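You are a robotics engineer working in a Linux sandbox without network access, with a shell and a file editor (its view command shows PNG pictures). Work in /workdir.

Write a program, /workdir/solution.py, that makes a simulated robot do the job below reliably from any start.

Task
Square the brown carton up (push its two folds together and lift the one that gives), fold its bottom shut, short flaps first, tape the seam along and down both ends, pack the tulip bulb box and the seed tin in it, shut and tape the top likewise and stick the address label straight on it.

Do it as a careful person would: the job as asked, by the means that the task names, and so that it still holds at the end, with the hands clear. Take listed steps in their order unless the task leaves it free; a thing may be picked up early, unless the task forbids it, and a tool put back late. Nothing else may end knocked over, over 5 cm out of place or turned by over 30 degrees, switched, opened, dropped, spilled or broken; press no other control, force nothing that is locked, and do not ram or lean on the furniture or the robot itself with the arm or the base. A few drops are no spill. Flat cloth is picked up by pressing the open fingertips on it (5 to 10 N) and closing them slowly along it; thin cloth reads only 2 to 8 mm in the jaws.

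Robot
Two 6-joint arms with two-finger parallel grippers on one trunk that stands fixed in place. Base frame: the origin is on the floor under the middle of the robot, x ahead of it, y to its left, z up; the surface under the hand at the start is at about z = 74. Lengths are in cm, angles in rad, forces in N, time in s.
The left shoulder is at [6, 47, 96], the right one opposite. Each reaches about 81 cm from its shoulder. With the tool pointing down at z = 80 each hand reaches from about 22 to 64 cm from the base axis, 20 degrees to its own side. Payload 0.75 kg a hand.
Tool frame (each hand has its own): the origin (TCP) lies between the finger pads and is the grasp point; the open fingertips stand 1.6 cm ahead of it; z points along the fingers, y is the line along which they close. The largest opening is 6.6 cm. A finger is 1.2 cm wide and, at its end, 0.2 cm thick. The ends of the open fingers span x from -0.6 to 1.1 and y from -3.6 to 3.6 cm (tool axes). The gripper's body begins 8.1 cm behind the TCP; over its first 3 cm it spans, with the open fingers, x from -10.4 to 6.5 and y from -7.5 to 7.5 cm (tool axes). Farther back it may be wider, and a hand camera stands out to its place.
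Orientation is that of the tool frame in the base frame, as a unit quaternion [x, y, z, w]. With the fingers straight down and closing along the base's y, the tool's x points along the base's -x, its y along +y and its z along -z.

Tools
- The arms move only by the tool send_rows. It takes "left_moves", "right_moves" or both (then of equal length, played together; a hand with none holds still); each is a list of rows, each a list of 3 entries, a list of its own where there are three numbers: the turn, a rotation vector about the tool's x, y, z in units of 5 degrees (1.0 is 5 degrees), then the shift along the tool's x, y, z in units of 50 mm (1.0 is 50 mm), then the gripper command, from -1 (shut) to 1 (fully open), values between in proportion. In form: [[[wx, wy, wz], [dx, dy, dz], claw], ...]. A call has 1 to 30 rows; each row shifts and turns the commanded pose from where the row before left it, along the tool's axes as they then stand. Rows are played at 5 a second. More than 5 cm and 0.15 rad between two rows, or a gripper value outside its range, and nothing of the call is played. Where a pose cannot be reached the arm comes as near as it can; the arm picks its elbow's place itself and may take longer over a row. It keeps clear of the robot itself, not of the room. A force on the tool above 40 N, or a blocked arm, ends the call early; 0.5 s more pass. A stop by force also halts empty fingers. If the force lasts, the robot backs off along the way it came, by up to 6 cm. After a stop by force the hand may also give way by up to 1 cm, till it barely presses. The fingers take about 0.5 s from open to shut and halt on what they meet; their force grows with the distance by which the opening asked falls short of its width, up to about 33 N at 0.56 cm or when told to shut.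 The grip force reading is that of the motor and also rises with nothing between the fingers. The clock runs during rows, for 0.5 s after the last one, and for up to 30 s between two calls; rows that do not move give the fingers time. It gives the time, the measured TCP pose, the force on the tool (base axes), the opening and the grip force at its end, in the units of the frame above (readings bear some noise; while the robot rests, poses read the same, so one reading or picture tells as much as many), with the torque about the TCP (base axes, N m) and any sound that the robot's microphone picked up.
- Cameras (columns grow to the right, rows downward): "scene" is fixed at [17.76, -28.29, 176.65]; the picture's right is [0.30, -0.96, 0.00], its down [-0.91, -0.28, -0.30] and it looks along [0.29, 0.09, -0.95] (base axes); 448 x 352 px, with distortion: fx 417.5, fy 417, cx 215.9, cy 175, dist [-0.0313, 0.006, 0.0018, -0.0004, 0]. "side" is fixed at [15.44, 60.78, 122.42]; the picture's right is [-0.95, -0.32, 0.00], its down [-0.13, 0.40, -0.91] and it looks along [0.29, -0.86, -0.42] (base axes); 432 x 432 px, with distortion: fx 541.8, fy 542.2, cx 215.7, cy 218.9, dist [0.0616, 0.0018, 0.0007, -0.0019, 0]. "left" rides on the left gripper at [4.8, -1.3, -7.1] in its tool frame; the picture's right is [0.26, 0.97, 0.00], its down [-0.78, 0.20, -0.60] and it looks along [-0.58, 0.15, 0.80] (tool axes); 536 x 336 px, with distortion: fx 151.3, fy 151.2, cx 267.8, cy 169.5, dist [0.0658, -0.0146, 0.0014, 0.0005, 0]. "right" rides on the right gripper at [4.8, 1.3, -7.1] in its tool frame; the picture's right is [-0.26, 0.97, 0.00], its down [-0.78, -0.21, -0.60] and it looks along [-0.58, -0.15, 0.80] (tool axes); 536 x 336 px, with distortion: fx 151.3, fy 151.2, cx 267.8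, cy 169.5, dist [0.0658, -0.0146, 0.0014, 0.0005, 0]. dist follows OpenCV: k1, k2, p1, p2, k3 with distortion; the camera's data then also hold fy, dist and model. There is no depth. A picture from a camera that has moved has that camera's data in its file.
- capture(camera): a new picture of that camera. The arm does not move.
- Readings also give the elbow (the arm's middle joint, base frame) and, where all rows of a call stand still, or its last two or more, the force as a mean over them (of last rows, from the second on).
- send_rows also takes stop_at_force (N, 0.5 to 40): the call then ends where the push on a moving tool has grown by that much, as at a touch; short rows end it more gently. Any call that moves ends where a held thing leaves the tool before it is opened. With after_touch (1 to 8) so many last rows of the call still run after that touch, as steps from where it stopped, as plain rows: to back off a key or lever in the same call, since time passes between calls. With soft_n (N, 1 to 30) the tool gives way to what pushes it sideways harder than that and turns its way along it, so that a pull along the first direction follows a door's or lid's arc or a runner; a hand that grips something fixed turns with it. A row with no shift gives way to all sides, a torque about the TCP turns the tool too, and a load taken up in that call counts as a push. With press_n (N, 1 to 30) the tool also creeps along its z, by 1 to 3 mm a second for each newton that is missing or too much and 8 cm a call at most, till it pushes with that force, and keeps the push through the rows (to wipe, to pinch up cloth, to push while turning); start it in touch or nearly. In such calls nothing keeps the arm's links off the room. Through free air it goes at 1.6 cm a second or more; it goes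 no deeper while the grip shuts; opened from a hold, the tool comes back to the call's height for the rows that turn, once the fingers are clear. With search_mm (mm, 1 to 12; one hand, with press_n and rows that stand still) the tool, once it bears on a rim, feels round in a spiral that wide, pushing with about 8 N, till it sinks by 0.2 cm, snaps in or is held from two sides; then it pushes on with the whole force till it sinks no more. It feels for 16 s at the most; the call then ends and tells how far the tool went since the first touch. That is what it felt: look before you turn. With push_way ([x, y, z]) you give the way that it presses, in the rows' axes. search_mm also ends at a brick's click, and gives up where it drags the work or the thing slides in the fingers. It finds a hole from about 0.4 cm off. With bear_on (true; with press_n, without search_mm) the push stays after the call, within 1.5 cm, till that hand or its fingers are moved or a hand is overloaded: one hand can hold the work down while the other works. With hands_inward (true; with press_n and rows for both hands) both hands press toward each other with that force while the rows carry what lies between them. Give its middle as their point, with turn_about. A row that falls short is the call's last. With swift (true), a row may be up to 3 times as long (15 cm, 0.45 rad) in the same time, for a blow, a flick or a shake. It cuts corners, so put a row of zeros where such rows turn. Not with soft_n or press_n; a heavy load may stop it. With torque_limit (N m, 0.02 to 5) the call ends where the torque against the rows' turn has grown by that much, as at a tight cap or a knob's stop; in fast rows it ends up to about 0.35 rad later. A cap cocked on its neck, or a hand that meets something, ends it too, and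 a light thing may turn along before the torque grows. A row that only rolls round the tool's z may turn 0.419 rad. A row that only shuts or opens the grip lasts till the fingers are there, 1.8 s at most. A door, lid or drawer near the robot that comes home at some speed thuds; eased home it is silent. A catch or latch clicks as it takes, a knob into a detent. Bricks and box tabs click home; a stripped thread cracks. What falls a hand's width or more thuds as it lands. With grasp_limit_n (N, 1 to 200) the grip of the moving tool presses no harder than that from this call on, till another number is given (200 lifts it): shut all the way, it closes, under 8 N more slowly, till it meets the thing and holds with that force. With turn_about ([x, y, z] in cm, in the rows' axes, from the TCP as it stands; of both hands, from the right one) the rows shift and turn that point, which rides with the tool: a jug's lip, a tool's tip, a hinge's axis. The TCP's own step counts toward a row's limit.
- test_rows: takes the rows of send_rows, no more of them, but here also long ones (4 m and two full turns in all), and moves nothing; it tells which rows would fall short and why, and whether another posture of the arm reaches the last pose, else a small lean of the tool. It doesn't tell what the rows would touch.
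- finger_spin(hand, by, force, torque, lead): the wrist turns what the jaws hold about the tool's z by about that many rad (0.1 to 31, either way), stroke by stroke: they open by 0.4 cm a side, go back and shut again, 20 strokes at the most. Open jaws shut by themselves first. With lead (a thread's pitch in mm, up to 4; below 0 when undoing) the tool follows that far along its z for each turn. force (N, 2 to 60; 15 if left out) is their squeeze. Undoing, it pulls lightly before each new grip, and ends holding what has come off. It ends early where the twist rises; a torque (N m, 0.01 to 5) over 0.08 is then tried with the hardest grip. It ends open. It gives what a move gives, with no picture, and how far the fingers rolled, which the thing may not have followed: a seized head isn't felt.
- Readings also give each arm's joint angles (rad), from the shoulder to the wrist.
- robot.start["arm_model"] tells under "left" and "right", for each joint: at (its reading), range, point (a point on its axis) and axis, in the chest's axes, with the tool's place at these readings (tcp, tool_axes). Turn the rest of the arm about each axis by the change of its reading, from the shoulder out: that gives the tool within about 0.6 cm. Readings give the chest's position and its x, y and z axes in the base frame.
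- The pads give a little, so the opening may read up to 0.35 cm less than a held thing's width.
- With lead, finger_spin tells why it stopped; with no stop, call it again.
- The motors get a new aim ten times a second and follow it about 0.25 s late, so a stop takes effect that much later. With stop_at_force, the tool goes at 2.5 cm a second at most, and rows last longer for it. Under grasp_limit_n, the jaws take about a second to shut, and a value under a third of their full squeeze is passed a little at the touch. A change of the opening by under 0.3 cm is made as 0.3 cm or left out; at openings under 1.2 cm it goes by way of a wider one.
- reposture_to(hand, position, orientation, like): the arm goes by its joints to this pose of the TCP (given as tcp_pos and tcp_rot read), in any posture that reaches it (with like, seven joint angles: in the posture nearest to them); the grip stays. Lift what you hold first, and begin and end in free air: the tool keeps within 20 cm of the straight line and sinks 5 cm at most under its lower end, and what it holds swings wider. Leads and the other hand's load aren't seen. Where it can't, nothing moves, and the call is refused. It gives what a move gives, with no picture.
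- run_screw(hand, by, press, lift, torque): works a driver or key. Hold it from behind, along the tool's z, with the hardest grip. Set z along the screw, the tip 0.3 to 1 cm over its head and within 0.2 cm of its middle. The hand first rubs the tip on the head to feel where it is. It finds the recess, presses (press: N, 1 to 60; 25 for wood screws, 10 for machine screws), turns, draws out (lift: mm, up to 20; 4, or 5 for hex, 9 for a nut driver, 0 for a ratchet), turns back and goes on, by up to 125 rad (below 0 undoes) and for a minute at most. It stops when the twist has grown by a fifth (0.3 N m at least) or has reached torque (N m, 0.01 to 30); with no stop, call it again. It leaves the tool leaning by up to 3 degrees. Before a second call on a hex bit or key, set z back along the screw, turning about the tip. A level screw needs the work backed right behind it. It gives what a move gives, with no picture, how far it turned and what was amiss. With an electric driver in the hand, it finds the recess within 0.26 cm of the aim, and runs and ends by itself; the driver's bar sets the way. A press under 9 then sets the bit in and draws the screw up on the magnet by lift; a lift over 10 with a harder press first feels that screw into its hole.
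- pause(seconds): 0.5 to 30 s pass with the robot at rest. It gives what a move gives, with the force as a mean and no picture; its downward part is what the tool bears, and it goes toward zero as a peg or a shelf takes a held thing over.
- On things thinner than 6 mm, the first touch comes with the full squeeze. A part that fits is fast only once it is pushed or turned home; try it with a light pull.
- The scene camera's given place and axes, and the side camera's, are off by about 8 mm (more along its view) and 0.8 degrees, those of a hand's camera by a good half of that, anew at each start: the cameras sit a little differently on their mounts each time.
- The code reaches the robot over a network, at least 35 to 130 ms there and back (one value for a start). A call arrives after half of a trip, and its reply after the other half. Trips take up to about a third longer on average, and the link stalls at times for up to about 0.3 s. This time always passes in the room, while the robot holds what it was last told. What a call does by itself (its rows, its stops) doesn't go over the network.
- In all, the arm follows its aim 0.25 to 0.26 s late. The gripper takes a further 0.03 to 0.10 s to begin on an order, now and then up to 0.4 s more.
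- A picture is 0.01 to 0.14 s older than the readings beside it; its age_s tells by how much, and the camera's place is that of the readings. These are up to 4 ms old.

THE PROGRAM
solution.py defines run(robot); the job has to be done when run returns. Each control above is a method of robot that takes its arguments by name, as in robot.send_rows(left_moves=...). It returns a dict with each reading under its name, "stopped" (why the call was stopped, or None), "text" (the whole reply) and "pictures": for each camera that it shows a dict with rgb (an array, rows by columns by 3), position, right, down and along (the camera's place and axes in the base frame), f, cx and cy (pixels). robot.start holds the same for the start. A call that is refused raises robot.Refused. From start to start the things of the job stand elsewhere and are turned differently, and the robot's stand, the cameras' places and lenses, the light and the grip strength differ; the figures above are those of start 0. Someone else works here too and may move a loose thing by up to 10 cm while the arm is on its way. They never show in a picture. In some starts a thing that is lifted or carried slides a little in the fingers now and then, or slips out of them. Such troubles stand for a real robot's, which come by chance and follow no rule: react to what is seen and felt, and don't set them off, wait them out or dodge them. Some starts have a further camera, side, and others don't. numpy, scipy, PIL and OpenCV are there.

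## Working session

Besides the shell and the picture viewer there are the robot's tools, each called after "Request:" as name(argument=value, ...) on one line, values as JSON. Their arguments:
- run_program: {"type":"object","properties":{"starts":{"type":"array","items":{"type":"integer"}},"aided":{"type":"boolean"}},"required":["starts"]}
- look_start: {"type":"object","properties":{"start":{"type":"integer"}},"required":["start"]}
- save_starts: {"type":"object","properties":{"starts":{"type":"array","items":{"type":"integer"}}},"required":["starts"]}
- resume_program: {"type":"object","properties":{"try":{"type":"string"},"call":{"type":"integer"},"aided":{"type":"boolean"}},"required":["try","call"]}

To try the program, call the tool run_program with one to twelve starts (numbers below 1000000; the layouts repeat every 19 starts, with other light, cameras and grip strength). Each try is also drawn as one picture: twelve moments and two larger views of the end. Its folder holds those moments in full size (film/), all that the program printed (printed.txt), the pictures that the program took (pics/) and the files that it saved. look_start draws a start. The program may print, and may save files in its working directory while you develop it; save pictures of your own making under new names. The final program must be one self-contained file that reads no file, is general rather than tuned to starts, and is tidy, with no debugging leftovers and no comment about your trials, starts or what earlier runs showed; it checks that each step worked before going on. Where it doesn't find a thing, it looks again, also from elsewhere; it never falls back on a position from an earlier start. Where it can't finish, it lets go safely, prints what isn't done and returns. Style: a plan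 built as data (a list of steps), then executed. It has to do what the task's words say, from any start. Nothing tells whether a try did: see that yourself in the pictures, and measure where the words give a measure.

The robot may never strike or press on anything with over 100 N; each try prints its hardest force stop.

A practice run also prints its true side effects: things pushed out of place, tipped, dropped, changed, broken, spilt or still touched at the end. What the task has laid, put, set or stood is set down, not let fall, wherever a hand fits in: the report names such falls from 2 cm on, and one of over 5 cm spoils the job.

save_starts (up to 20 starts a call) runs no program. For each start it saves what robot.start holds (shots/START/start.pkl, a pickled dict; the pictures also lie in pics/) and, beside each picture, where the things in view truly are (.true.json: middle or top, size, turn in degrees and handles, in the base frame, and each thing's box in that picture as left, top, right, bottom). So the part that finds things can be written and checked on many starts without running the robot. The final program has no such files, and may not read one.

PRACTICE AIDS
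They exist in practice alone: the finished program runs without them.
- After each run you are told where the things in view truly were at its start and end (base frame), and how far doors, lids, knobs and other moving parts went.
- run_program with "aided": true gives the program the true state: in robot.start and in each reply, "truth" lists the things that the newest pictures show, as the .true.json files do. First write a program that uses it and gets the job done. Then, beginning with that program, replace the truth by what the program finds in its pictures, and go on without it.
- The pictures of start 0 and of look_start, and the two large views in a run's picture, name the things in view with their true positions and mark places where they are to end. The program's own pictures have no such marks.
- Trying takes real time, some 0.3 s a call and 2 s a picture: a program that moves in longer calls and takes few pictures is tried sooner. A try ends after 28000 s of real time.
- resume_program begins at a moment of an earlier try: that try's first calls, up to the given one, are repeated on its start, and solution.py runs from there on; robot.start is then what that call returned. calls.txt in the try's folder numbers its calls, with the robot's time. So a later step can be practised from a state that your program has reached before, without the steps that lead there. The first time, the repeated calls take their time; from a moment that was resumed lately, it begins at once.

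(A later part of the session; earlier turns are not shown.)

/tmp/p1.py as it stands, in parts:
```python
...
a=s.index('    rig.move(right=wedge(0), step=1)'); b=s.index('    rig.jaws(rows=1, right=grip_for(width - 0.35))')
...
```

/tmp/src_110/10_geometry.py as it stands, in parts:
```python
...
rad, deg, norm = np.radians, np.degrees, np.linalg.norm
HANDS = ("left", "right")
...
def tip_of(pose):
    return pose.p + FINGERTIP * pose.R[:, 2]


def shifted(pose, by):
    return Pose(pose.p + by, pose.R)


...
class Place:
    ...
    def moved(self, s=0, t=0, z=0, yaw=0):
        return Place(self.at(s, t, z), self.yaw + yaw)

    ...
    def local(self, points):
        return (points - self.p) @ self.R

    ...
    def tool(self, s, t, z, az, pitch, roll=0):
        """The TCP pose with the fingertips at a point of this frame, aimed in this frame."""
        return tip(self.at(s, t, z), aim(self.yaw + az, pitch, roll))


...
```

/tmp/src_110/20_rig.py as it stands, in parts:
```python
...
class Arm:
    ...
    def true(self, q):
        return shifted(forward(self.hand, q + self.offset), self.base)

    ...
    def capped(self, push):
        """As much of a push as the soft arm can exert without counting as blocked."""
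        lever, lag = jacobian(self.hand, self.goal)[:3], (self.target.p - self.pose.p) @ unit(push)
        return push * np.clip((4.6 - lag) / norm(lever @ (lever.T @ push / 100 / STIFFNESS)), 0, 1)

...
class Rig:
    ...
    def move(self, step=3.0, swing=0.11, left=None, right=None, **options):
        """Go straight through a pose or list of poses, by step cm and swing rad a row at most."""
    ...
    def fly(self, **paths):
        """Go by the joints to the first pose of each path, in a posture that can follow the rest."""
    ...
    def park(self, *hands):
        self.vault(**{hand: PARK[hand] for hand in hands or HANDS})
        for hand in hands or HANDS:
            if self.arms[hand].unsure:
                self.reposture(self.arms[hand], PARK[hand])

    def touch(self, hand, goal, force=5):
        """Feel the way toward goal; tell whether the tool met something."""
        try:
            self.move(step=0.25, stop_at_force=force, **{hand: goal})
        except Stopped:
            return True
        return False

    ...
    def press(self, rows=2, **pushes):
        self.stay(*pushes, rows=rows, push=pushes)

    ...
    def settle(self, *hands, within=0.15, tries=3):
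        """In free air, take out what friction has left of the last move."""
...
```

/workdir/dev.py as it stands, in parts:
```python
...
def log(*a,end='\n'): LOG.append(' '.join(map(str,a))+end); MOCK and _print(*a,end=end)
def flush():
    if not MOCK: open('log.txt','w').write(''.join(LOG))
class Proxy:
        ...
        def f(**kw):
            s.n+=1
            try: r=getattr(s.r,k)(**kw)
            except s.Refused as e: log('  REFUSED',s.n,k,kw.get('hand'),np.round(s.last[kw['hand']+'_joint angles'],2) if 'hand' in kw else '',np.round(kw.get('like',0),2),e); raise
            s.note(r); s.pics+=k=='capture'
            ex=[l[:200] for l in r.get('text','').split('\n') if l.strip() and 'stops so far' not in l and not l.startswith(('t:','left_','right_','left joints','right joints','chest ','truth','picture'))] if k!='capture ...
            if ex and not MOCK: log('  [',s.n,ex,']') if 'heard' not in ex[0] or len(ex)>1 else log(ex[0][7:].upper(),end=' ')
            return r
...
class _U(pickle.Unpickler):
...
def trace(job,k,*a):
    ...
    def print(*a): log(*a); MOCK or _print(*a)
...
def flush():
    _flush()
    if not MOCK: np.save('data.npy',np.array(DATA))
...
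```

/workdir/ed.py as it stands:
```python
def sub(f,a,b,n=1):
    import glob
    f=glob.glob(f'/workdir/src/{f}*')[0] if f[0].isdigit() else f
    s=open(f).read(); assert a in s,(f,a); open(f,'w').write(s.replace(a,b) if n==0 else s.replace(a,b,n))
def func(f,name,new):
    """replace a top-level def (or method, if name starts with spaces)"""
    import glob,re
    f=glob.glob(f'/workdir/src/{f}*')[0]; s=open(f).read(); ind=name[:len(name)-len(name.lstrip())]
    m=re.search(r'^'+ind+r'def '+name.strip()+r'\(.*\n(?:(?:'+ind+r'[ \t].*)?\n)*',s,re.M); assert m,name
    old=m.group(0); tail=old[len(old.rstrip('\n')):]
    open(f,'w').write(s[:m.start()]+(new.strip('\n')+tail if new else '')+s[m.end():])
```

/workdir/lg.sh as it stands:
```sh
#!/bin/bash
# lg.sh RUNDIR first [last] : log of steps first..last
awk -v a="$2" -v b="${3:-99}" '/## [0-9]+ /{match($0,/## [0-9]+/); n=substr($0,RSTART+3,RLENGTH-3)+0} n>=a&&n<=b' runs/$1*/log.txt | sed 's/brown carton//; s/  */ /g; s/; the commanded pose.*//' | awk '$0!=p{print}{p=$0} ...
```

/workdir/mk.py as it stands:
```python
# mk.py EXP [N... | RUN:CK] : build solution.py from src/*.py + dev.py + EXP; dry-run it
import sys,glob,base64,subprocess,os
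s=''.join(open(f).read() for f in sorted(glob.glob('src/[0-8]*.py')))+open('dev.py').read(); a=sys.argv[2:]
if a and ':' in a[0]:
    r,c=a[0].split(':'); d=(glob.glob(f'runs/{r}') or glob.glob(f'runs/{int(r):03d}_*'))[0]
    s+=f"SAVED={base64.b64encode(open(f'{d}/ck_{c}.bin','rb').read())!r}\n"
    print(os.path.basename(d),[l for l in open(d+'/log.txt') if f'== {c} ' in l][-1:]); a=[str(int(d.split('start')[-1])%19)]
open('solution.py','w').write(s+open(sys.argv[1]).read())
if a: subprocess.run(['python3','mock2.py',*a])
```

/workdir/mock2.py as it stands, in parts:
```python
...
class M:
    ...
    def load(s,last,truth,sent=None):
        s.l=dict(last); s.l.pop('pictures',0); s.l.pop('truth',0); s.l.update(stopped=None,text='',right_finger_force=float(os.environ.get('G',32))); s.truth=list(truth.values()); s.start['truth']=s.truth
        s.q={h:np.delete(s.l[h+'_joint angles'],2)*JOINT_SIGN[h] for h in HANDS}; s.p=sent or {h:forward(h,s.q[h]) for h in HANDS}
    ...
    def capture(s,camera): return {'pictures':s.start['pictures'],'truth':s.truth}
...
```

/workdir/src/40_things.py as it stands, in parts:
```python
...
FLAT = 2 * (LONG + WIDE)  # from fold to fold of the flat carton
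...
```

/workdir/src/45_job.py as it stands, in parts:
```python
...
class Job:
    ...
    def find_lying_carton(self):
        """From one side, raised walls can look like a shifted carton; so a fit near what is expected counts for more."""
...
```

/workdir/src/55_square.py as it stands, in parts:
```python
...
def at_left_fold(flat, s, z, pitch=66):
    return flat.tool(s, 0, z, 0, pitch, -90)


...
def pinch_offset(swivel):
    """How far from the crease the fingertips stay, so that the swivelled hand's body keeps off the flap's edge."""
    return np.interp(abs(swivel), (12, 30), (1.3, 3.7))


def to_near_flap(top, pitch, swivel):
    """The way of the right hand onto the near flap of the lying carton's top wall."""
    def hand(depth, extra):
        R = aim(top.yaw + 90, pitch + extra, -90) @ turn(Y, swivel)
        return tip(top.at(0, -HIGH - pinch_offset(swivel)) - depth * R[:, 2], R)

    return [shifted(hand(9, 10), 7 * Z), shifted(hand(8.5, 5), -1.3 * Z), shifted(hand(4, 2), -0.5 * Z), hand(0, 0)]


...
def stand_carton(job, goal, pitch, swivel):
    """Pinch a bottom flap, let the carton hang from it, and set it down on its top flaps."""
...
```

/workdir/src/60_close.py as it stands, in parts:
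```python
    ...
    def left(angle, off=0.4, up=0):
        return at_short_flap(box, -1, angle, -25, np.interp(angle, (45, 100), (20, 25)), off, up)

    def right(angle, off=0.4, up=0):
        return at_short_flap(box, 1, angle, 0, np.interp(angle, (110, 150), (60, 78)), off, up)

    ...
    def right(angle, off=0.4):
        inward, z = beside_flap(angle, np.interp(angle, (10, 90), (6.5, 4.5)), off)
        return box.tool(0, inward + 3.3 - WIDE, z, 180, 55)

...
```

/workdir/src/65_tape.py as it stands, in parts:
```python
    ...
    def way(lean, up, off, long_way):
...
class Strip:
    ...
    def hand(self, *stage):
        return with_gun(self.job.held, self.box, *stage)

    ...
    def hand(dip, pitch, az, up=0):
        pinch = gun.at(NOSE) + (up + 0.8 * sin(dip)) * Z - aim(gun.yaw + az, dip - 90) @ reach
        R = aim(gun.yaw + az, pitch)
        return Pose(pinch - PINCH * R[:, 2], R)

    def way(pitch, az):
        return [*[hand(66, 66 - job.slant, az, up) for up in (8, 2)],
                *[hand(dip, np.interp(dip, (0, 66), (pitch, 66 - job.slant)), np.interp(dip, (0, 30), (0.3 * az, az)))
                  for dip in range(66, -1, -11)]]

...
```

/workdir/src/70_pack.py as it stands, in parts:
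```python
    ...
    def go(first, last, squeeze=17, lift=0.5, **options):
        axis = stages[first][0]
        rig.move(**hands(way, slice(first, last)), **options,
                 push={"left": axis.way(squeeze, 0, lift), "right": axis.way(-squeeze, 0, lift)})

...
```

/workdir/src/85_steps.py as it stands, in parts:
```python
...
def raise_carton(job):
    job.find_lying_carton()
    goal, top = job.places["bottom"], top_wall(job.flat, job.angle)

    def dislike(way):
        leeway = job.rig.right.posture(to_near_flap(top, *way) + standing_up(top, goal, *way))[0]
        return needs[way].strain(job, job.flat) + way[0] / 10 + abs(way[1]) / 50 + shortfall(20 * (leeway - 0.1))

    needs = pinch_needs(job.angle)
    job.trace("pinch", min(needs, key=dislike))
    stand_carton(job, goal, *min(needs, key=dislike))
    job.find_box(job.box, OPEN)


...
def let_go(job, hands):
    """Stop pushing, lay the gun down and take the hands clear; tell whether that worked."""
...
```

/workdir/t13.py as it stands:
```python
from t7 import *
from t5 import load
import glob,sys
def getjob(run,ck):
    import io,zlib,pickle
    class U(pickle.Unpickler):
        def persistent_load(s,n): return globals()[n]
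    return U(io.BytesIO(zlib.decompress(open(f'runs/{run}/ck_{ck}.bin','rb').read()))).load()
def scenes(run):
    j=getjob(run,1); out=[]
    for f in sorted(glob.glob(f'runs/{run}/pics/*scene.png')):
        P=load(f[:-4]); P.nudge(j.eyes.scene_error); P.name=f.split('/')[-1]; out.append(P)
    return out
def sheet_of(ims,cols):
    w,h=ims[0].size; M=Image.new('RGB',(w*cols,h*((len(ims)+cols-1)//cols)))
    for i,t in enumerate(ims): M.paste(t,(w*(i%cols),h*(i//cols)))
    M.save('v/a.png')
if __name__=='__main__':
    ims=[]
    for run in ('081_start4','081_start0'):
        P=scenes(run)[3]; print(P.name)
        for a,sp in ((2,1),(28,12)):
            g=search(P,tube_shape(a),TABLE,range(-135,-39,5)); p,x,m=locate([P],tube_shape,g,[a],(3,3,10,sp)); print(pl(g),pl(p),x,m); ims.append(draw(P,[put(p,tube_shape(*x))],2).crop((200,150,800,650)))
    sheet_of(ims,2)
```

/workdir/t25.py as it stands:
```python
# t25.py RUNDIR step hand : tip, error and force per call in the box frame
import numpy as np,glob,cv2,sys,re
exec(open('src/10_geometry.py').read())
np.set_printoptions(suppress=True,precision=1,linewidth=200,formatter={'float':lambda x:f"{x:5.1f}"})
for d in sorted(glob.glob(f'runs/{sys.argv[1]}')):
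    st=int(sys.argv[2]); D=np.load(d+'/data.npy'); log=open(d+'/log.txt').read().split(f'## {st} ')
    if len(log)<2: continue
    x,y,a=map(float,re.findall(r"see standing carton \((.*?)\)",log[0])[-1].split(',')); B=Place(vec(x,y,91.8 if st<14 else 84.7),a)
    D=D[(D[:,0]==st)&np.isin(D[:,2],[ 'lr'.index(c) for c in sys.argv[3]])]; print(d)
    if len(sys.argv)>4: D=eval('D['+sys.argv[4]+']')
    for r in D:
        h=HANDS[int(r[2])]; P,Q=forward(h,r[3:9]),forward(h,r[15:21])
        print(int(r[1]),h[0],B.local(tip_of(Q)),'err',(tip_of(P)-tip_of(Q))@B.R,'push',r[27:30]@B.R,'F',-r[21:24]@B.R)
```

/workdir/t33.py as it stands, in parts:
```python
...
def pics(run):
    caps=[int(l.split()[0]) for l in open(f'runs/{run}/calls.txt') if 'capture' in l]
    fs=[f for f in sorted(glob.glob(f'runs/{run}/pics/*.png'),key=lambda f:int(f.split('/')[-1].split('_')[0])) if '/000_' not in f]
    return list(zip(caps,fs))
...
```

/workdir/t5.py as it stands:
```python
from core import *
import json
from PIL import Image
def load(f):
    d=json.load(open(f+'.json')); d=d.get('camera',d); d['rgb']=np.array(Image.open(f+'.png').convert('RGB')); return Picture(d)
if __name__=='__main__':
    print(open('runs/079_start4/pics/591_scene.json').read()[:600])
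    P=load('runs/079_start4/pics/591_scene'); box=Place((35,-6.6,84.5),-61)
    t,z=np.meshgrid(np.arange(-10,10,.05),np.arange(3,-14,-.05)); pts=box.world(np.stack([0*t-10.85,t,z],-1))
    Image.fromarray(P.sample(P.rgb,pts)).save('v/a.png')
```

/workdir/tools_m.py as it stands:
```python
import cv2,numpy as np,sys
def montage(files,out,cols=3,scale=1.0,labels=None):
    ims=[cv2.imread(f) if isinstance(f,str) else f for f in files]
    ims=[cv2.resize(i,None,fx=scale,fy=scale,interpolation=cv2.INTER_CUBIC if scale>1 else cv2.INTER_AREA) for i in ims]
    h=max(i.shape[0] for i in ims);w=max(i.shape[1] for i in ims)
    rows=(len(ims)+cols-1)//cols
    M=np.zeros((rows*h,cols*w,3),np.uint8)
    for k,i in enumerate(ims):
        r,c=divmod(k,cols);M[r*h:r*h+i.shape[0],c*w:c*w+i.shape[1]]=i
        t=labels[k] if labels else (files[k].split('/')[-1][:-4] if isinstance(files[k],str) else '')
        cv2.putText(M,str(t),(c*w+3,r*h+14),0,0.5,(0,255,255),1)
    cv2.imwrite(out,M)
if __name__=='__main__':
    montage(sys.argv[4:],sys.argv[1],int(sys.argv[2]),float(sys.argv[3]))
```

```bash
cd /workdir && cp -r src /tmp/src_111 && python3 - <<'E'
from ed import *
sub('55','''    return [shifted(hand(9, 10), 7 * Z), shifted(hand(8.5, 5), -1.3 * Z), shifted(hand(4, 2), -0.5 * Z), hand(0, 0)]''',
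'''    clear = 10 - 1.15 * pinch_offset(swivel)
    return [shifted(hand(clear + 0.5, 10), 7 * Z), shifted(hand(clear, 5), -0.15 * clear * Z),
            shifted(hand(clear / 2, 2), -0.06 * clear * Z), hand(0, 0)]''')
sub('85','''    job.trace("pinch", min(needs, key=dislike))
    stand_carton(job, goal, *min(needs, key=dislike))''','''    way = sorted(needs, key=dislike)[job.attempt]
    job.trace("pinch", way, dislike(way))
    stand_carton(job, goal, *way)''')
E
cat ma.sh; cat src/65_tape.py
```

```text
#!/bin/bash
export OMP_NUM_THREADS=1 OPENBLAS_NUM_THREADS=1
python3 mock2.py 0 1 2 3 4 5 6 7 8 9 > /tmp/m1.txt 2>&1 &
python3 mock2.py 10 11 12 13 14 15 16 17 18 > /tmp/m2.txt 2>&1; wait; cat /tmp/m1.txt /tmp/m2.txt | sed "s/'//g; s/leaflet \[.*\]))\]//; s/calls //; s/rows //"


# ---------------------------------------------------------------- taping

def lifting_way(job, dip):
    """The way onto the gun's handle, up, round to where the gun points outward, and to the carton's right end."""
    gun, home, hanging = job.gun, job.places["gun"], held_pose(*HELD)
    facing, outward = gun.yaw + 90 - 90 * job.gun_side, azimuth(home.p - SHOULDER["right"])

    def way(lean, up, off, long_way):
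        by = wrap(outward + off - facing)
        by -= long_way * np.copysign(360, by)
        lifting = [Pose(gun.at(1 + s, 0, 1 + z), aim(facing, pitch)) for s, z, pitch in ((0, 20, 90 - lean), (0, 0, 90 - lean), (2, 14, 85 - lean))]
        turning = [Pose(gun.moved(6).toward(home.moved(7), share).at(z=up), aim(facing + share * by, 70 - abs(lean) / 2))
                   for share in np.linspace(0, 1, 7)]
        return [*lifting, *turning, Pose(home.at(10, 0, 33), aim(outward + off, 15)),
                *[with_gun(hanging, job.box, *stage) for stage in ((22, 4, -15, -6), (18, 3, -10, -6))]]

    def clear(way):
        noses = [pose.p + far * (job.gun_side * cos(dip) * np.cross(pose.R[:, 1], Z) - sin(dip) * Z)
                 for pose, far in product(way[4:-3], (14, NOSE))]
        return min(job.clearance(hand_points(way[:3]), gun) + 1, job.clearance(vec(*noses), gun) - 3)

    return best_way(job.rig.right, (way(*how) for how in product((0, 25, -25), (31, 26), (45, 60, 30), (0, 1))), clear=clear)


def take_gun(job):
    """Pinch the handle from above, lift it so that the gun swings down in the pinch, and show it to the cameras."""
    rig, path = job.rig, lifting_way(job, 52)
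    rig.right.grip = 1
    rig.fly(right=path)
    rig.move(right=shifted(path[1], 3 * Z))
    rig.settle("right")
    rig.move(right=path[1], step=1)
    rig.jaws(rows=5, limit=200, right=-1)
    expect(1.8 < rig.right.width < 2.8, "the fingers missed the tape gun's handle")
    rig.move(right=path[2:-3], step=2.5, push={"right": GUN_WEIGHT * Z})
    rig.right.push = 0 * Z
    job.hold_gun(held_pose(*HELD))
    dip = deg(np.arccos(min(PAD_GRIP * rig.right.squeeze / (GUN_WEIGHT * GUN_CENTRE[0]), 0.75)))
    pitch = dip - HELD[0]
    for _ in range(3):
        rig.move(right=[Pose(path[-3].p, aim(azimuth(path[-3].R[:, 2]), pitch)), *path[-2:]], step=2.5, hold=2)
        job.find_gun_in_hand()
        pitch -= 0.5 * (HELD[0] - job.slant)
        if job.slant > HELD[0] - 3:
            break
        rig.move(right=path[-2], step=2.5)


def gun_over(box, s, z, lean, t=0):
    """The gun's pose with the roller's middle at a point over the seam; it leans back by lean."""
    R = box.R @ turn(Y, -lean) @ np.column_stack([-Z, -X, Y])
    return Pose(box.at(s, t, z) - R @ ROLLER, R)


def with_gun(held, box, *stage):
    gun = gun_over(box, *stage)
    R = gun.R @ held.R.T
    return Pose(gun.p - R @ held.p, R)


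class Strip:
    """Lays one strip: up the left end, along the seam, down the right end. Each 2 cm that stick are heard to rip."""

    WALL, TOP = LONG + CARD / 2 + ROLLER_RADIUS, CARD / 2 + ROLLER_RADIUS
    APPROACH = (20, 6, -20, -6), (8, 6, -15, -8), (-12, 5, -8, -8), (-15.5, 3, -5, -6)

    def __init__(self, job):
        self.job, self.rig, self.box = job, job.rig, job.box
        self.stage, self.width = (-15, -5, 0), job.rig.right.width
        self.line = self.side = 0.0  # where the seam has been felt to be, and how far the arm has to aim off it

    def hand(self, *stage):
        return with_gun(self.job.held, self.box, *stage)

    @property
    def roller(self):
        pose = self.rig.right.pose
        return self.box.local(pose.p + pose.R @ self.rig.right.lever)

    @property
    def lag(self):
        """How far the roller has given way, told by how far the handle has forced the jaws apart."""
        return np.interp(self.rig.right.width - self.width, (0.01, 0.04, 0.8), (0.6, 1.7, 7.5))

    def roll(self, s, z, lean, along=0, down=0, step=0.7, **options):
        """Move the roller, keeping it over the seam and pushing with these forces; give the number of rips."""
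        stages = np.linspace(self.stage, (s, z, lean), int(abs(lean - self.stage[2]) / 6) + 2)[1:]
        self.stage, self.rig.heard = stages[-1], ""
        self.rig.move(right=[self.hand(*stage, self.line + self.side) for stage in stages], step=step,
                      push={"right": self.box.way(along, 0, -down)}, **options)
        self.side = np.clip(self.side + 0.5 * (self.line - self.roller[1]), -1.2, 1.2)
        self.job.trace("roller")
        return self.rig.heard.count("rip")

    def stick(self, stage, onward, off, along=0, down=0):
        """Roll on to a stage; where nothing rips, roll a little onward, then lift off and feel for the seam to either side."""
        if self.roll(*stage, along, down):
            return
        stage, middle = vec(*stage) + (*onward, 0), self.line
        for by in (-1.9, 1.9, -3.6, 3.6, None):
            if self.roll(*stage, 1.3 * along, 1.3 * down, hold=1):
                return
            expect(by and "snap" not in self.rig.heard, "the tape does not stick")
            if self.roll(*stage + (*off, 0)):
                self.roll(*stage, along, down)
                return
            self.line = middle + by
            self.roll(*stage + (*off, 0))

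    def start(self):
        arm = self.rig.right
        self.rig.move(step=2.5, right=[self.hand(*stage) for stage in (*self.APPROACH, (-15.5, -2, 0, -2), self.stage)])
        for self.line in (0, -1.8, 1.8):
            self.roll(-14, -5, -2, step=1.5)
            self.rig.settle("right", within=0.2)
            self.roll(-self.WALL - 0.5, -5, -2)
            bite, rips, free = 2.2, 0, arm.moment  # the gun gives way in the pinch
            for z in (-5, -4.5, -3.7, -2.6, -1.2):
                rips += self.roll(bite - self.WALL, z, 1, 5, hold=int(not rips))
                force = abs((arm.moment - free) @ arm.pose.R[:, 2]) / arm.lever[0]
                bite += np.clip(0.5 * (5 - force), 0, 0.8) * (not rips)
            rips += self.roll(0.8 - self.WALL, -0.3, -2, 2)
            if rips:
                break
            self.roll(-14, -1, -2)
        expect(rips > 1, "the tape did not stick to the left end")
        for s in (0.6 - self.WALL, -9):
            self.roll(s, self.TOP + 0.6, -4)

    def run_along(self):
        """The left hand makes way only once the tape has taken on both flaps."""
        force = 9
        self.roll(-9.4, self.TOP - 0.2, -4, 0, force, hold=1)
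        expect(self.roller[2] > self.TOP - 1.2, "the roller is not on the carton")
        for s in np.linspace(-7.1, 6.7, 6):
            self.stick((s, self.TOP - 0.2, -6), (0.6, 0), (0, 1.2), 1, force)
            expect(self.lag < 3, "the roller has stuck")
            force = np.clip(force + 0.5 * (6 - self.rig.right.force[2]), 5, 16)
            if self.job.holding == across_seam:
                self.job.holding = beside_seam
                shift_hold(self.rig, "left", [round_gun(self.box), beside_seam(self.box)], 20, grip=-1)
        self.roll(9.4, self.TOP - 0.2, -6, 1, force)
        self.roll(10, self.TOP + 0.3, -8)
        self.roll(self.WALL + 1.5, self.TOP + 1, -70, step=2.5)

    def finish(self):
        z = self.lag - 1.3
        self.roll(self.WALL + 1.7, z, -90, step=2)
        self.stick((self.WALL, z, -90), (-0.4, -0.5), (1.8, 0), -6)
        for z in np.arange(self.stage[1] - 0.6, -6, -0.6):
            ripped = self.roll(self.stage[0], z, -90, -7)
            if self.roller[2] - self.lag < (-3.1 if ripped else -5):
                break
        for lean in (-50, -40, -32, -24, -16):
            self.roll(self.WALL, -4.3, lean, -4, step=2)
            if "snap" in self.rig.heard:
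                break
        self.rig.move(right=self.hand(self.WALL + 6, -3, lean), step=1.5, push={"right": 0 * Z})
        expect("snap" in self.rig.heard, "the blade did not cut the tape")

    def withdraw(self):
        """Take the gun off the carton from wherever it is."""
        stages = [stage for stage in self.APPROACH[::-1] if stage[0] > min(self.roller[0], 20) - 7]
        self.rig.move(right=[self.hand(*stage) for stage in stages], step=2, push={"right": 0 * Z})


def return_gun(job):
    """Stand the gun on its nose and lower the handle till it lies as it lay."""
    rig, gun = job.rig, job.places["gun"]
    reach = (NOSE - job.held.R[:, 0] @ (PINCH * Z - job.held.p)) * X

    def hand(dip, pitch, az, up=0):
        pinch = gun.at(NOSE) + (up + 0.8 * sin(dip)) * Z - aim(gun.yaw + az, dip - 90) @ reach
        R = aim(gun.yaw + az, pitch)
        return Pose(pinch - PINCH * R[:, 2], R)

    def way(pitch, az):
        return [*[hand(66, 66 - job.slant, az, up) for up in (8, 2)],
                *[hand(dip, np.interp(dip, (0, 66), (pitch, 66 - job.slant)), np.interp(dip, (0, 30), (0.3 * az, az)))
                  for dip in range(66, -1, -11)]]

    Strip(job).withdraw()
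    path = best_way(rig.right, (way(pitch, az) for az in (0, 15, 30) for pitch in (70, 52, 90)), onward=True)
    rig.move(right=path[:2], step=2.5)
    rig.settle("right", within=0.3)
    job.trace("gun")
    rig.right.bear()
    rig.move(right=path[2:], step=1.5)
    job.trace("gun")
    rig.jaws(rows=4, right=0.6)
    job.held = None
    rig.move(right=shifted(rig.right.target, 14 * Z))
    rig.park("right")
```

```bash
cd /workdir && W=190 ./lg.sh 111_start48 23 24 | head -14; grep -h "gun" runs/111_start48/printed.txt | head; ls runs/111_start48; python3 - <<'E'
from t33 import *
run='111_start48'
p=pics(run); print([(c,f.split('/')[-1]) for c,f in p[-14:]])
from tools_m import *
montage([f for c,f in p[-3:]],'v/a.png',3,1.0)
E
```

```text
## 23 put the tape gun back again
 [ 688 ['heard: thud', 'stopped in row 10 (right hand): the held thing left the tool
Trouble with 'put the tape gun back again': stopped in row 10 (right hand): the held thing left the tool
## 23 put the tape gun back again
 see tape gun (28.3,-45.4,-15) [-1] m=0.23 #697 err [0.5 0.3] 1
 see tape gun (28.3,-45.3,163) [1] m=0.36 #701 err [0.5 0.4] -1
Trouble with 'put the tape gun back again': the tape gun is not to be seen
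## 23 put the tape gun back again
 see tape gun (28.3,-45.4,-15) [-1] m=0.24 #705 err [0.5 0.3] 1
 see tape gun (28.3,-45.3,164) [1] m=0.37 #709 err [0.5 0.4] -0
Trouble with 'put the tape gun back again': the tape gun is not to be seen
## 23 put the tape gun back again
 see tape gun (28.3,-45.4,-15) [-1] m=0.22 #713 err [0.5 0.3] 1
 see tape gun (28.3,-45.3,164) [1] m=0.37 #717 err [0.5 0.4] -0
Trouble with 'put the tape gun back again': stopped in row 10 (right hand): the held thing left the tool; the commanded pose is now the measured one
Trouble with 'put the tape gun back again': the tape gun is not to be seen
Trouble with 'put the tape gun back again': the tape gun is not to be seen
Trouble with 'put the tape gun back again': the tape gun is not to be seen
calls.txt
ck_1.bin
ck_10.bin
ck_11.bin
ck_12.bin
ck_13.bin
ck_14.bin
ck_15.bin
ck_16.bin
ck_17.bin
ck_18.bin
ck_19.bin
ck_2.bin
ck_20.bin
ck_21.bin
ck_22.bin
ck_23.bin
ck_3.bin
ck_4.bin
ck_5.bin
ck_6.bin
ck_7.bin
ck_8.bin
ck_9.bin
data.npy
film
film.png
log.txt
pics
printed.txt
solution.py
[(667, '706_right.png'), (669, '708_right.png'), (671, '710_right.png'), (673, '712_right.png'), (675, '714_right.png'), (677, '716_right.png'), (679, '718_right.png'), (681, '720_right.png'), (697, '736_scene.png'), (700, '739_right.png'), (705, '744_scene.png'), (708, '747_right.png'), (713, '752_scene.png'), (716, '755_right.png')]
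```

View /workdir/v/a.png

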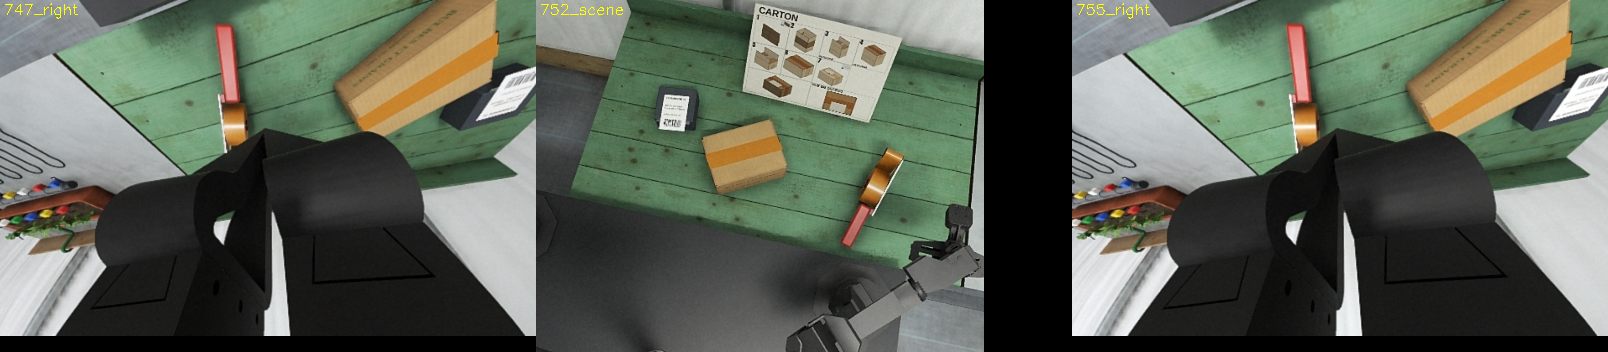

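```bash
cd /workdir && for d in runs/09* runs/1*; do awk -v d=${d#runs/} '/^## /{s=$2} /left the tool/ && /\[ [0-9]+/{print d, "step", s}' $d/log.txt 2>/dev/null; done | tr '\n' ';'; echo; ls -d runs/09[5-9]* runs/1* | sed 's/.*start//' | sort -n | uniq -c | tr '\n' ';'; echo; python3 - <<'E'
import pickle
from t13 import *
j=getjob('111_start48',23)
print(j.rig.robot.all['red tape gun'], j.places['gun'].p, j.places['gun'].yaw)
E
grep -n "gun" runs/111_start48/calls.txt | head -3; sed -n '686,690p' runs/111_start48/calls.txt | cut -c1-200; tail -5 runs/111_start48/printed.txt | cut -c1-300
```

```text
100_start12 step 10;100_start3 step 10;101_start3 step 11;101_start6 step 3;101_start6 step 10;101_start6 step 10;101_start6 step 10;107_start39 step 13;111_start47 step 11;111_start48 step 23;111_start50 step 2;
      1 0;      1 1;      2 2;      4 3;      2 4;      1 5;      3 6;      3 7;      2 8;      2 9;      2 10;      2 12;      2 13;      1 14;      6 20;      2 21;      1 22;      1 23;      1 26;      2 29;      1 30;      1 31;      5 32;      2 33;      1 34;      1 35;      3 36;      2 37;      1 38;      1 39;      1 40;      1 41;      1 42;      1 43;      1 44;      3 45;      1 46;      1 47;      2 48;      4 49;      2 50;      1 52;      1 53;      1 54;
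{'name': 'red tape gun', 'centre': [52.2, -28.8, 96.4], 'size': [30.7, 12.5, 5.8], 'yaw': 118.0, 'tilt': 89, 'foot_top_z': [79.9, 112.9], 'handles': [[55.1, -34.0, 103.8]]} [ 31.97 -52.97  76.9 ] 10.456021567205333
686 1019.4 s send_rows
687 1021.4 s send_rows
688 1023.8 s send_rows
689 1024.6 s send_rows
690 1025.9 s send_rows
Trouble with 'put the tape gun back again': stopped in row 10 (right hand): the held thing left the tool; the commanded pose is now the measured one
Trouble with 'put the tape gun back again': the tape gun is not to be seen
Trouble with 'put the tape gun back again': the tape gun is not to be seen
Trouble with 'put the tape gun back again': the tape gun is not to be seen
GAVE UP at 23
```

```bash
cd /workdir && W=170 ./lg.sh 111_start50 2 2; W=170 ./lg.sh 101_start6 3 3; for n in 45 43 54; do W=170 ./lg.sh 111_start$n 16 16; python3 t25.py 111_start$n 16 l '-12:-3'; done
```

```text
## 2 stand the tulip bulb box out of the way
 see tulip bulb box (26.5,6.6,112) m=1.00 #57 err [-0.2 -0. ] -0
 az 2.8
 see tulip bulb box (26.3,6.8,112) m=1.00 #65 err [-0.4 0.2] 0
 l tip [26.5 6.6 79.2] err [-0.28 0.23 -0.25] [0.5 0.1 0.1] F [1. 0. 4.] w 5.08
 [ 68 ['stopped in row 5 (left hand): the held thing left the tool
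Trouble with 'stand the tulip bulb box out of the way': stopped in row 5 (left hand): the held thing left the tool
## 2 stand the tulip bulb box out of the way
 see tulip bulb box (26.1,6.2,113) m=1.00 #77 err [-0.1 -0.1] 1
 az 2.4
 see tulip bulb box (25.9,6.5,113) m=1.00 #85 err [-0.3 0.2] 1
 l tip [26.1 6.2 79.2] err [-0.06 0.17 -0.06] [ 0.1 -0.1 0.3] F [-1. 3. 2.] w 5.08
 l tip [38. 30. 79.2] err [0.05 0.03 0.17] [ 0.3 -0.1 0.5] F [ 1. -1. 1.] w 5.08
 see tulip bulb box (37.9,29.9,173) m=0.95 #96 err [-0.6 0.2] 1
== 3 call 96 t 152
## 3 stand the seed tin out of the way
 see seed tin (24.7,14.6,-0) m=1.00 #75 err [ 0.6 -0.3] -22
 see seed tin (24.8,14.8,-0) m=1.00 #81 err [ 0.7 -0.1] -22
 l tip [24.7 14.6 79.7] err [ 0.03 0.13 -0.21] [0. 0.2 0.4] F [-0. -1. 5.] w 5.34
 [ 84 ['stopped in row 5 (left hand): the held thing left the tool
Trouble with 'stand the seed tin out of the way': stopped in row 5 (left hand): the held thing left the tool
## 3 stand the seed tin out of the way
 see seed tin (25.0,14.3,-0) m=1.00 #92 err [ 0.7 -0.2] -19
 see seed tin (25.0,14.4,-0) m=1.00 #97 err [ 0.7 -0.1] -19
 l tip [25. 14.3 79.7] err [-0.15 0.08 -0.14] [0.2 0.2 0.1] F [-1. 3. 3.] w 5.34
 l tip [24. 28. 79.7] err [ 0.12 0.19 -0.08] [ 0.3 0.4 -0.1] F [-2. 2. 9.] w 5.34
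 see seed tin (24.1,28.1,-0) m=1.00 #109 err [ 0.8 -0.3] -19
== 4 call 109 t 184
## 16 pack the seed tin
 see standing carton (37.4,-3.0,-68) [-1. 0.3 0.6 -1.2 1.6 0. 0. ] m=0.94 #412 | wall [-0.5 7.2 -5.2] 0.1
 floor 65.4
 see seed tin (36.3,31.6,-0) m=1.00 #412 err [ 0.4 -0.1] 8
 az 10.0
 see seed tin (36.1,31.8,0) m=1.00 #417 err [0.2 0.1] 8
 l tip [36.7 31.4 79.4] err [ 0.08 -0.05 0.09] [-0.1 -0.2 -0.1] F [-0. 2. 2.] w 5.42
 l tip [36.7 3.3 80.3] err [ 0.42 -0.71 2.34] [-2.2 -1. -0.9] F [-4. 6. 22.] w 5.42
 see standing carton (37.0,-2.6,-69) [-0.9 0.4 0.3 -1. 1.1 0. 0. ] m=0.97 #429 | leftW=88 wall [-0.4 7.2 -5.2] 0.2
 floor 88.1
== 17 call 429 t 654
runs/111_start45
416 l [-31.9  11.8  -1.3] err [  0.0   0.1   0.0] push [  0.0   0.0   0.0] F [ -1.6  -0.4  -2.0]
418 l [-31.8  11.6  -5.4] err [  0.1  -0.0   0.2] push [  0.0   0.0   0.0] F [ -1.1  -0.5  -1.8]
419 l [-31.8  11.6  -5.4] err [  0.1   0.1   0.1] push [  0.0   0.0   0.0] F [  1.5  -0.4  -1.6]
420 l [ -5.5   1.3  15.0] err [ -0.0  -0.0  -0.2] push [  0.0   0.0   1.0] F [  8.2   1.2   4.2]
421 l [ -6.3   1.7  -0.9] err [  0.0  -0.2  -0.2] push [  0.0   0.0   1.0] F [  8.3   0.5   0.5]
422 l [ -6.3   1.7  -0.9] err [  0.1  -0.1  -0.1] push [  0.0   0.0   1.0] F [ -2.6   0.7   3.1]
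423 l [ -5.8   1.7  -4.1] err [  0.8   0.1   2.3] push [  0.0   0.0   1.0] F [  7.6   1.4 -22.1]
424 l [ -5.8   1.7  -4.1] err [  1.0   0.1   2.5] push [  0.0   0.0   0.0] F [  5.9   0.3 -23.2]
425 l [ -5.5   1.3  15.0] err [  0.1   0.3  -0.3] push [  0.0   0.0   0.0] F [ -0.4  -0.0   1.8]
## 16 pack the seed tin
 see standing carton (37.7,-2.9,-68) [-1. 0.5 3.4 0.4 0.7 0. 0. ] m=0.95 #427 | wall [-0.2 7.4 -5.2] 0.4
 floor 62.2
 see seed tin (28.2,27.8,-0) m=1.00 #427 err [0.2 0.1] -30
 az 3.0
 see seed tin (28.0,27.8,-0) m=1.00 #434 err [0. 0.1] -30
 l tip [28.5 27.5 79.4] err [-0.04 -0.08 -0.25] [-0. 0. 0.2] F [1. 0. 4.] w 5.42
 l tip [37. 3.5 80.3] err [ 0.11 -0.62 2.36] [-2. -0.8 -0.8] F [-4. 6. 21.] w 5.42
 see standing carton (37.4,-2.3,-68) [-0.8 0.1 4.4 -0.7 0.3 0. 0. ] m=0.93 #448 | wall [-0.1 7.3 -5.2] 0.9
 floor 87.6
== 17 call 448 t 663
runs/111_start43
436 l [-31.7   2.9  -5.2] err [  0.1  -0.1  -0.2] push [  0.0   0.0   0.0] F [ -0.2  -0.6  -3.5]
437 l [ -5.9   1.3  14.7] err [  0.1  -0.2  -0.8] push [  0.0   0.0   1.0] F [  7.5   1.1   3.3]
438 l [ -5.9   1.3  14.7] err [  0.3   0.1   0.2] push [  0.0   0.0   1.0] F [-10.9  -1.9  -1.3]
439 l [ -5.9   1.3  14.7] err [ -0.1   0.1  -0.4] push [  0.0   0.0   1.0] F [-10.0  -2.0  -1.2]
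440 l [ -5.9   1.3  14.7] err [ -0.1   0.3  -0.1] push [  0.0   0.0   1.0] F [ -1.3  -0.3   4.7]
441 l [ -6.8   1.7  -1.1] err [  0.0   0.0  -0.1] push [  0.0   0.0   1.0] F [  9.1   2.7   1.1]
442 l [ -6.2   1.7  -4.3] err [  0.6  -0.1   2.4] push [  0.0   0.0   1.0] F [  6.4   1.3 -21.1]
443 l [ -6.2   1.7  -4.3] err [  0.9  -0.2   2.4] push [  0.0   0.0   0.0] F [  5.2   1.7 -24.1]
444 l [ -5.9   1.3  14.7] err [  0.0   0.0  -0.3] push [  0.0   0.0   0.0] F [  0.2   0.1   2.5]
## 16 pack the seed tin
 see standing carton (37.7,-3.0,-67) [-0.8 1.8 0.8 -0.6 0.7 0. 0. ] m=0.97 #462 | wall [-0.1 7.7 -5.2] -0.1
 floor 67.1
 see seed tin (51.3,18.4,-0) m=1.00 #462 err [ 0.1 -0.1] -31
 az 3.8
 see seed tin (51.2,18.5,-0) m=1.00 #470 err [-0. -0.] -31
 l tip [51.7 18.2 79.4] err [ 0.07 -0.16 0.19] [-0.4 -0.2 0.6] F [ 0. -0. 5.] w 5.4
 l tip [36.9 3.3 80.3] err [ 0.08 -0.17 0.14] [-0.5 -0.1 -0.1] F [-5. 9. 1.] w 5.4
 see standing carton (37.3,-2.7,-69) [-0.9 1.4 0.8 -0.6 0.6 0. 0. ] m=0.95 #482 | wall [-0.1 7.6 -5.2] -1.0
 floor 91.9
== 17 call 482 t 736
runs/111_start54
469 l [-14.4  21.2  -1.3] err [ -0.1  -0.1  -0.2] push [  0.0   0.0   0.0] F [ -4.0  -2.5   3.5]
471 l [-14.4  21.2  -5.3] err [  0.2   0.1   0.3] push [  0.0   0.0   0.0] F [ -0.8  -0.9  -1.7]
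472 l [-14.4  21.2  -5.3] err [  0.2   0.0   0.2] push [  0.0   0.0   0.0] F [ -0.5  -0.3  -4.6]
473 l [ -6.0   1.6  14.6] err [  0.1  -0.1   0.3] push [  0.0   0.0   1.0] F [  7.2   0.9   4.0]
474 l [ -6.0   1.6  14.6] err [  0.0  -0.0   0.1] push [  0.0   0.0   1.0] F [  8.4   1.0   3.6]
475 l [ -6.9   2.0  -1.2] err [  0.1  -0.1   0.1] push [  0.0   0.0   1.0] F [  5.9   0.6   0.9]
476 l [ -6.4   2.0  -4.4] err [  0.2   0.0   0.1] push [  0.0   0.0   1.0] F [ 10.1   1.5  -0.9]
477 l [ -6.4   2.0  -4.4] err [  0.3   0.0   0.1] push [  0.0   0.0   0.0] F [  8.1   1.2  -4.0]
478 l [ -6.0   1.6  14.6] err [  0.2   0.2  -0.3] push [  0.0   0.0   0.0] F [ -1.5  -0.5   1.6]
```

```bash
cd /workdir && cat t41.py; for r in 103 105 107 111; do for d in runs/${r}_*; do echo -n "${d#runs/}:$(grep -c '^## 5' $d/log.txt) "; done; echo; done; python3 t41.py 111 | cut -c1-200
```

```text
import numpy as np,glob,cv2,sys,re
exec(open('src/10_geometry.py').read())
np.set_printoptions(suppress=True,precision=1,linewidth=200,formatter={'float':lambda x:f"{x:.0f}"})
for d in sorted(sum([glob.glob(f'runs/{a}_*') for a in sys.argv[1:]],[])):
    D=np.load(d+'/data.npy'); t=open(d+'/log.txt').read()
    if '## 5 ' not in t: continue
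    tries=t.split('## 6 ')[0].split('## 5 ')[1:]; R=D[(D[:,0]==5)&(D[:,2]==1)]; o=d[5:].replace('_start',' ')
    for T in tries:
        see=re.findall(r'carton \((.*?)\) \[(.*?)\].*?#(\d+)',T)
        if len(see)<2: continue
        x,y,a=map(float,see[-2][0].split(',')); P=Place((x,y,74),a); r=R[(R[:,1]>int(see[-2][2]))&(R[:,1]<int(see[-1][2]))&(norm(R[:,27:30],axis=1)>14)]
        o+=f" | d{-P.local(SHOULDER['right'])[1]:.0f} P{norm(r[1:4,27:30],axis=1)} F{r[1:4,21:24]@P.way(1)} {'ok' if float(see[-1][1])>12 else 'NO'}"
    print(o)
103_start20:2 103_start21:2 103_start29:2 103_start33:1 
105_start20:1 105_start32:1 105_start36:2 105_start37:2 105_start41:1 105_start44:1 105_start46:1 105_start49:0 
107_start20:3 107_start32:1 107_start36:3 107_start37:3 107_start38:1 107_start39:2 107_start40:1 107_start42:1 107_start45:2 107_start48:4 107_start49:2 107_start50:5 
111_start20:2 111_start32:1 111_start36:2 111_start43:1 111_start45:1 111_start47:1 111_start48:2 111_start49:2 111_start50:1 111_start52:1 111_start53:8 111_start54:3 
111 20 | d32 P[] F[] NO | d34 P[33 33 31] F[23 24 24] ok
111 32 | d36 P[28 28 28] F[22 21 21] ok
111 36 | d38 P[25 25 25] F[19 20 20] NO | d38 P[24 24 24] F[20 18 20] ok
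111 43 | d34 P[32 32 31] F[24 24 25] ok
111 45 | d28 P[36 36 36] F[29 30 29] ok
111 47 | d35 P[29 29 29] F[22 22 25] ok
111 48 | d36 P[27 27 26] F[20 22 22] NO | d36 P[27 27 27] F[20 21 22] ok
111 49 | d28 P[36 36 36] F[25 25 28] NO | d28 P[38 38 38] F[26 27 31] ok
111 50 | d24 P[36 36 36] F[18 20 22] ok
111 52 | d34 P[33 33 32] F[28 26 25] ok
111 53 | d25 P[36 36 36] F[19 20 16] NO | d26 P[38 38 38] F[21 20 18] NO | d24 P[40 40 40] F[17 17 13] NO | d23 P[42 42 42] F[19 18 13] NO | d24 P[42 42 42] F[22 21 16] NO | d23 P[42 42 42] F[17 18 13
111 54 | d34 P[32 32 31] F[23 24 25] NO | d34 P[31 31 30] F[23 23 24] NO | d35 P[31 31 30] F[26 23 25] ok
```

```bash
cd /workdir; python3 - <<'E'
import json,glob
f=glob.glob('shots/200/pics/*scene.true.json')[0]
T=json.load(open(f)); T=T if isinstance(T,list) else T.get('things',T)
for t in T:
    if 'carton' in t['name'] and 'flap' not in t['name']: print({k:v for k,v in t.items() if k!='box'})
E
grep "== 5 " runs/111_start53/log.txt; cat e2.py
```

```text
{'name': 'brown carton', 'centre': [30.9, -13.8, 74.2], 'size': [21.0, 10.1, 0.4], 'yaw': -74.0, 'tilt': 0, 'foot_top_z': [74.0, 74.3]}
{'name': 'brown carton inside', 'top': [26.6, -15.1, 81.8], 'size': [19.8, 13.8], 'yaw': -74.0}
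{'name': 'brown carton left wall', 'centre': [30.1, -10.9, 74.8], 'moves': 'turns', 'axis': [-0.96, -0.27, 0.0], 'pivot': [32.2, -18.2, 74.9], 'now': 2.0, 'shut_open': [90.0, 0.0]}
{'name': 'brown carton back wall', 'centre': [35.0, -28.3, 75.1], 'moves': 'turns', 'axis': [-0.96, -0.27, 0.0], 'pivot': [37.9, -38.4, 74.9], 'now': 178.0, 'shut_open': [90.0, 0.0]}
{'name': 'brown carton right wall', 'centre': [35.9, -31.2, 74.4], 'moves': 'turns', 'axis': [-0.96, -0.27, 0.0], 'pivot': [33.8, -23.9, 74.3], 'now': 2.0, 'shut_open': [90.0, 0.0]}
== 5 call 116 t 188
TRACE=set()
def pin_short_flaps(job):
    rig, box = job.rig, job.box
    def left(angle, off=0.4, up=0):
        return at_short_flap(box, -1, angle, -25, np.interp(angle, (45, 100), (20, 25)), off, up)
    def right(angle, off=0.4, up=0):
        return at_short_flap(box, 1, angle, 0, np.interp(angle, (110, 150), (60, 78)), off, up)
    def wedge(z, roll=-90, s=0):
        return box.tool(s, -2.7, z, 180, 90, roll)
    over = [wedge(9, 90, 5), wedge(9, 0, 5), wedge(9, -90, 5), wedge(5), wedge(2)]
    rig.left.grip = rig.right.grip = -1
    rig.fly(left=[left(45, 1, 8), left(100), at_far_flap(box, 0, 2.5, 12), at_far_flap(box, 90), across_seam(box), beside_seam(box)],
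            right=[right(45, 1, 10), right(150), *over, wedge(-2)])
    rig.move(left=left(40, 1, 1), right=right(40, 1, 1))
    rig.settle(*HANDS, within=0.25)
    for angle in range(60,151,15):
        rig.move(step=1, hold=1, push={"left": -7 * Z*angle/150}, left=left(min(angle, 100)), right=right(angle)); trace_both(job,angle)
    for c in ('left','right','side'):
        try: rig.robot.capture(camera=c)
        except Exception: pass
    t=rig.robot.all['tulip bulb box']; log(box.local(vec(*t['centre'])),t['yaw']-box.yaw,t['foot_top_z'])
    raise KeyError
def run(robot):
    go(robot,19,20)
```

```bash
cd /workdir && cat > e3.py <<'E'
TRACE=set()
def variant(job, lp, rp, lz=0):
    rig, flat = job.rig, job.flat
    def squeeze(push):
        push = norm(rig.right.capped(flat.way(-push)))
        return {"left": rig.left.capped(flat.way(0.8 * push, 0, -5 - 0.22 * push)), "right": flat.way(-push)}
    def L(s,z): return at_left_fold(flat,s,z,lp)
    def R(s,z): return flat.tool(FLAT + s + 0.2 + 0.015 * (max(rp,66) - 80), 0, z, 180, rp, 90)
    rig.left.grip = rig.right.grip = -1
    rig.fly(left=[L(-2,10),L(-1,0)],right=[R(1,12),R(1,0)])
    rig.move(left=L(-1, 3), right=R(1, 3))
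    rig.settle(*HANDS)
    rig.move(left=L(-1, 1.2), right=R(1, 1.2), step=0.4)
    rig.touch("left", L(-1, -1.5), 7)
    rig.press(left=-11 * Z)
    rig.touch("right", R(1, -1.5), 7)
    (s, _, left_z), (_, _, right_z) = flat.local(tip_of(rig.left.target)), flat.local(tip_of(rig.right.pose))
    flat = flat.moved(s + 0.3)
    if rp>70: rig.move(right=R(-0.3, right_z + 0.2), step=0.3)
    else: rig.move(right=R(-0.3, right_z), step=0.3, push={"right":-3*Z})
    q=squeeze(16)
    if rp<=70: q['right']=q['right']-4*Z
    rig.press(rows=4, **q)
    rig.move(right=R(-0.6, 2.1), step=0.4, push=squeeze(16))
    out=''
    for f in (16,21,26,31,36):
        rig.press(rows=2, **squeeze(f))
        r=rig.robot; r.truth={}; r.capture(camera='right'); T=r.truth
        a=[t['now'] if 'back' not in n else 180-t['now'] for n,t in T.items() if 'wall' in n]; a=a[0] if a else -1
        z=T.get('brown carton back wall',{}).get('centre',[0,0,0])[2]
        out+=f" {rig.right.force@flat.way(1):.0f}N:{a:.0f}"
        if a>5: break
    log('V',lp,rp,out,'z',z,'OK' if a>5 else 'no'); flush()
    rig.move(right=R(-0.6,0.8),step=0.5,push=squeeze(8))
    rig.move(right=[R(0.5,0.8),R(2.5,1),R(3,10)], step=1.5, push={"right": 0 * Z})
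    rig.press(left=0 * Z)
    rig.move(left=[L(-1.8, 1), L(-2.5, 10)], step=1.5)
    rig.park()
def run(robot):
    job=go(robot,0,5)
    for lp,rp in ((66,89),(58,89),(50,89),(58,76),(56,58),(50,50),(72,89)):
        try:
            job.angle=2; job.find_lying_carton()
            if job.angle>12: log('open'); break
            variant(job,lp,rp)
        except Trouble as t: log('T',lp,rp,str(t)[:80]); let_go(job,HANDS)
    flush()
E
python3 mk.py e3.py 15 2>&1 | tail -12 | cut -c1-200
```

```text
15 calls 207 rows 1516 13s {'4. l feeder': 0.0, '4. r gun': -1.2}
```

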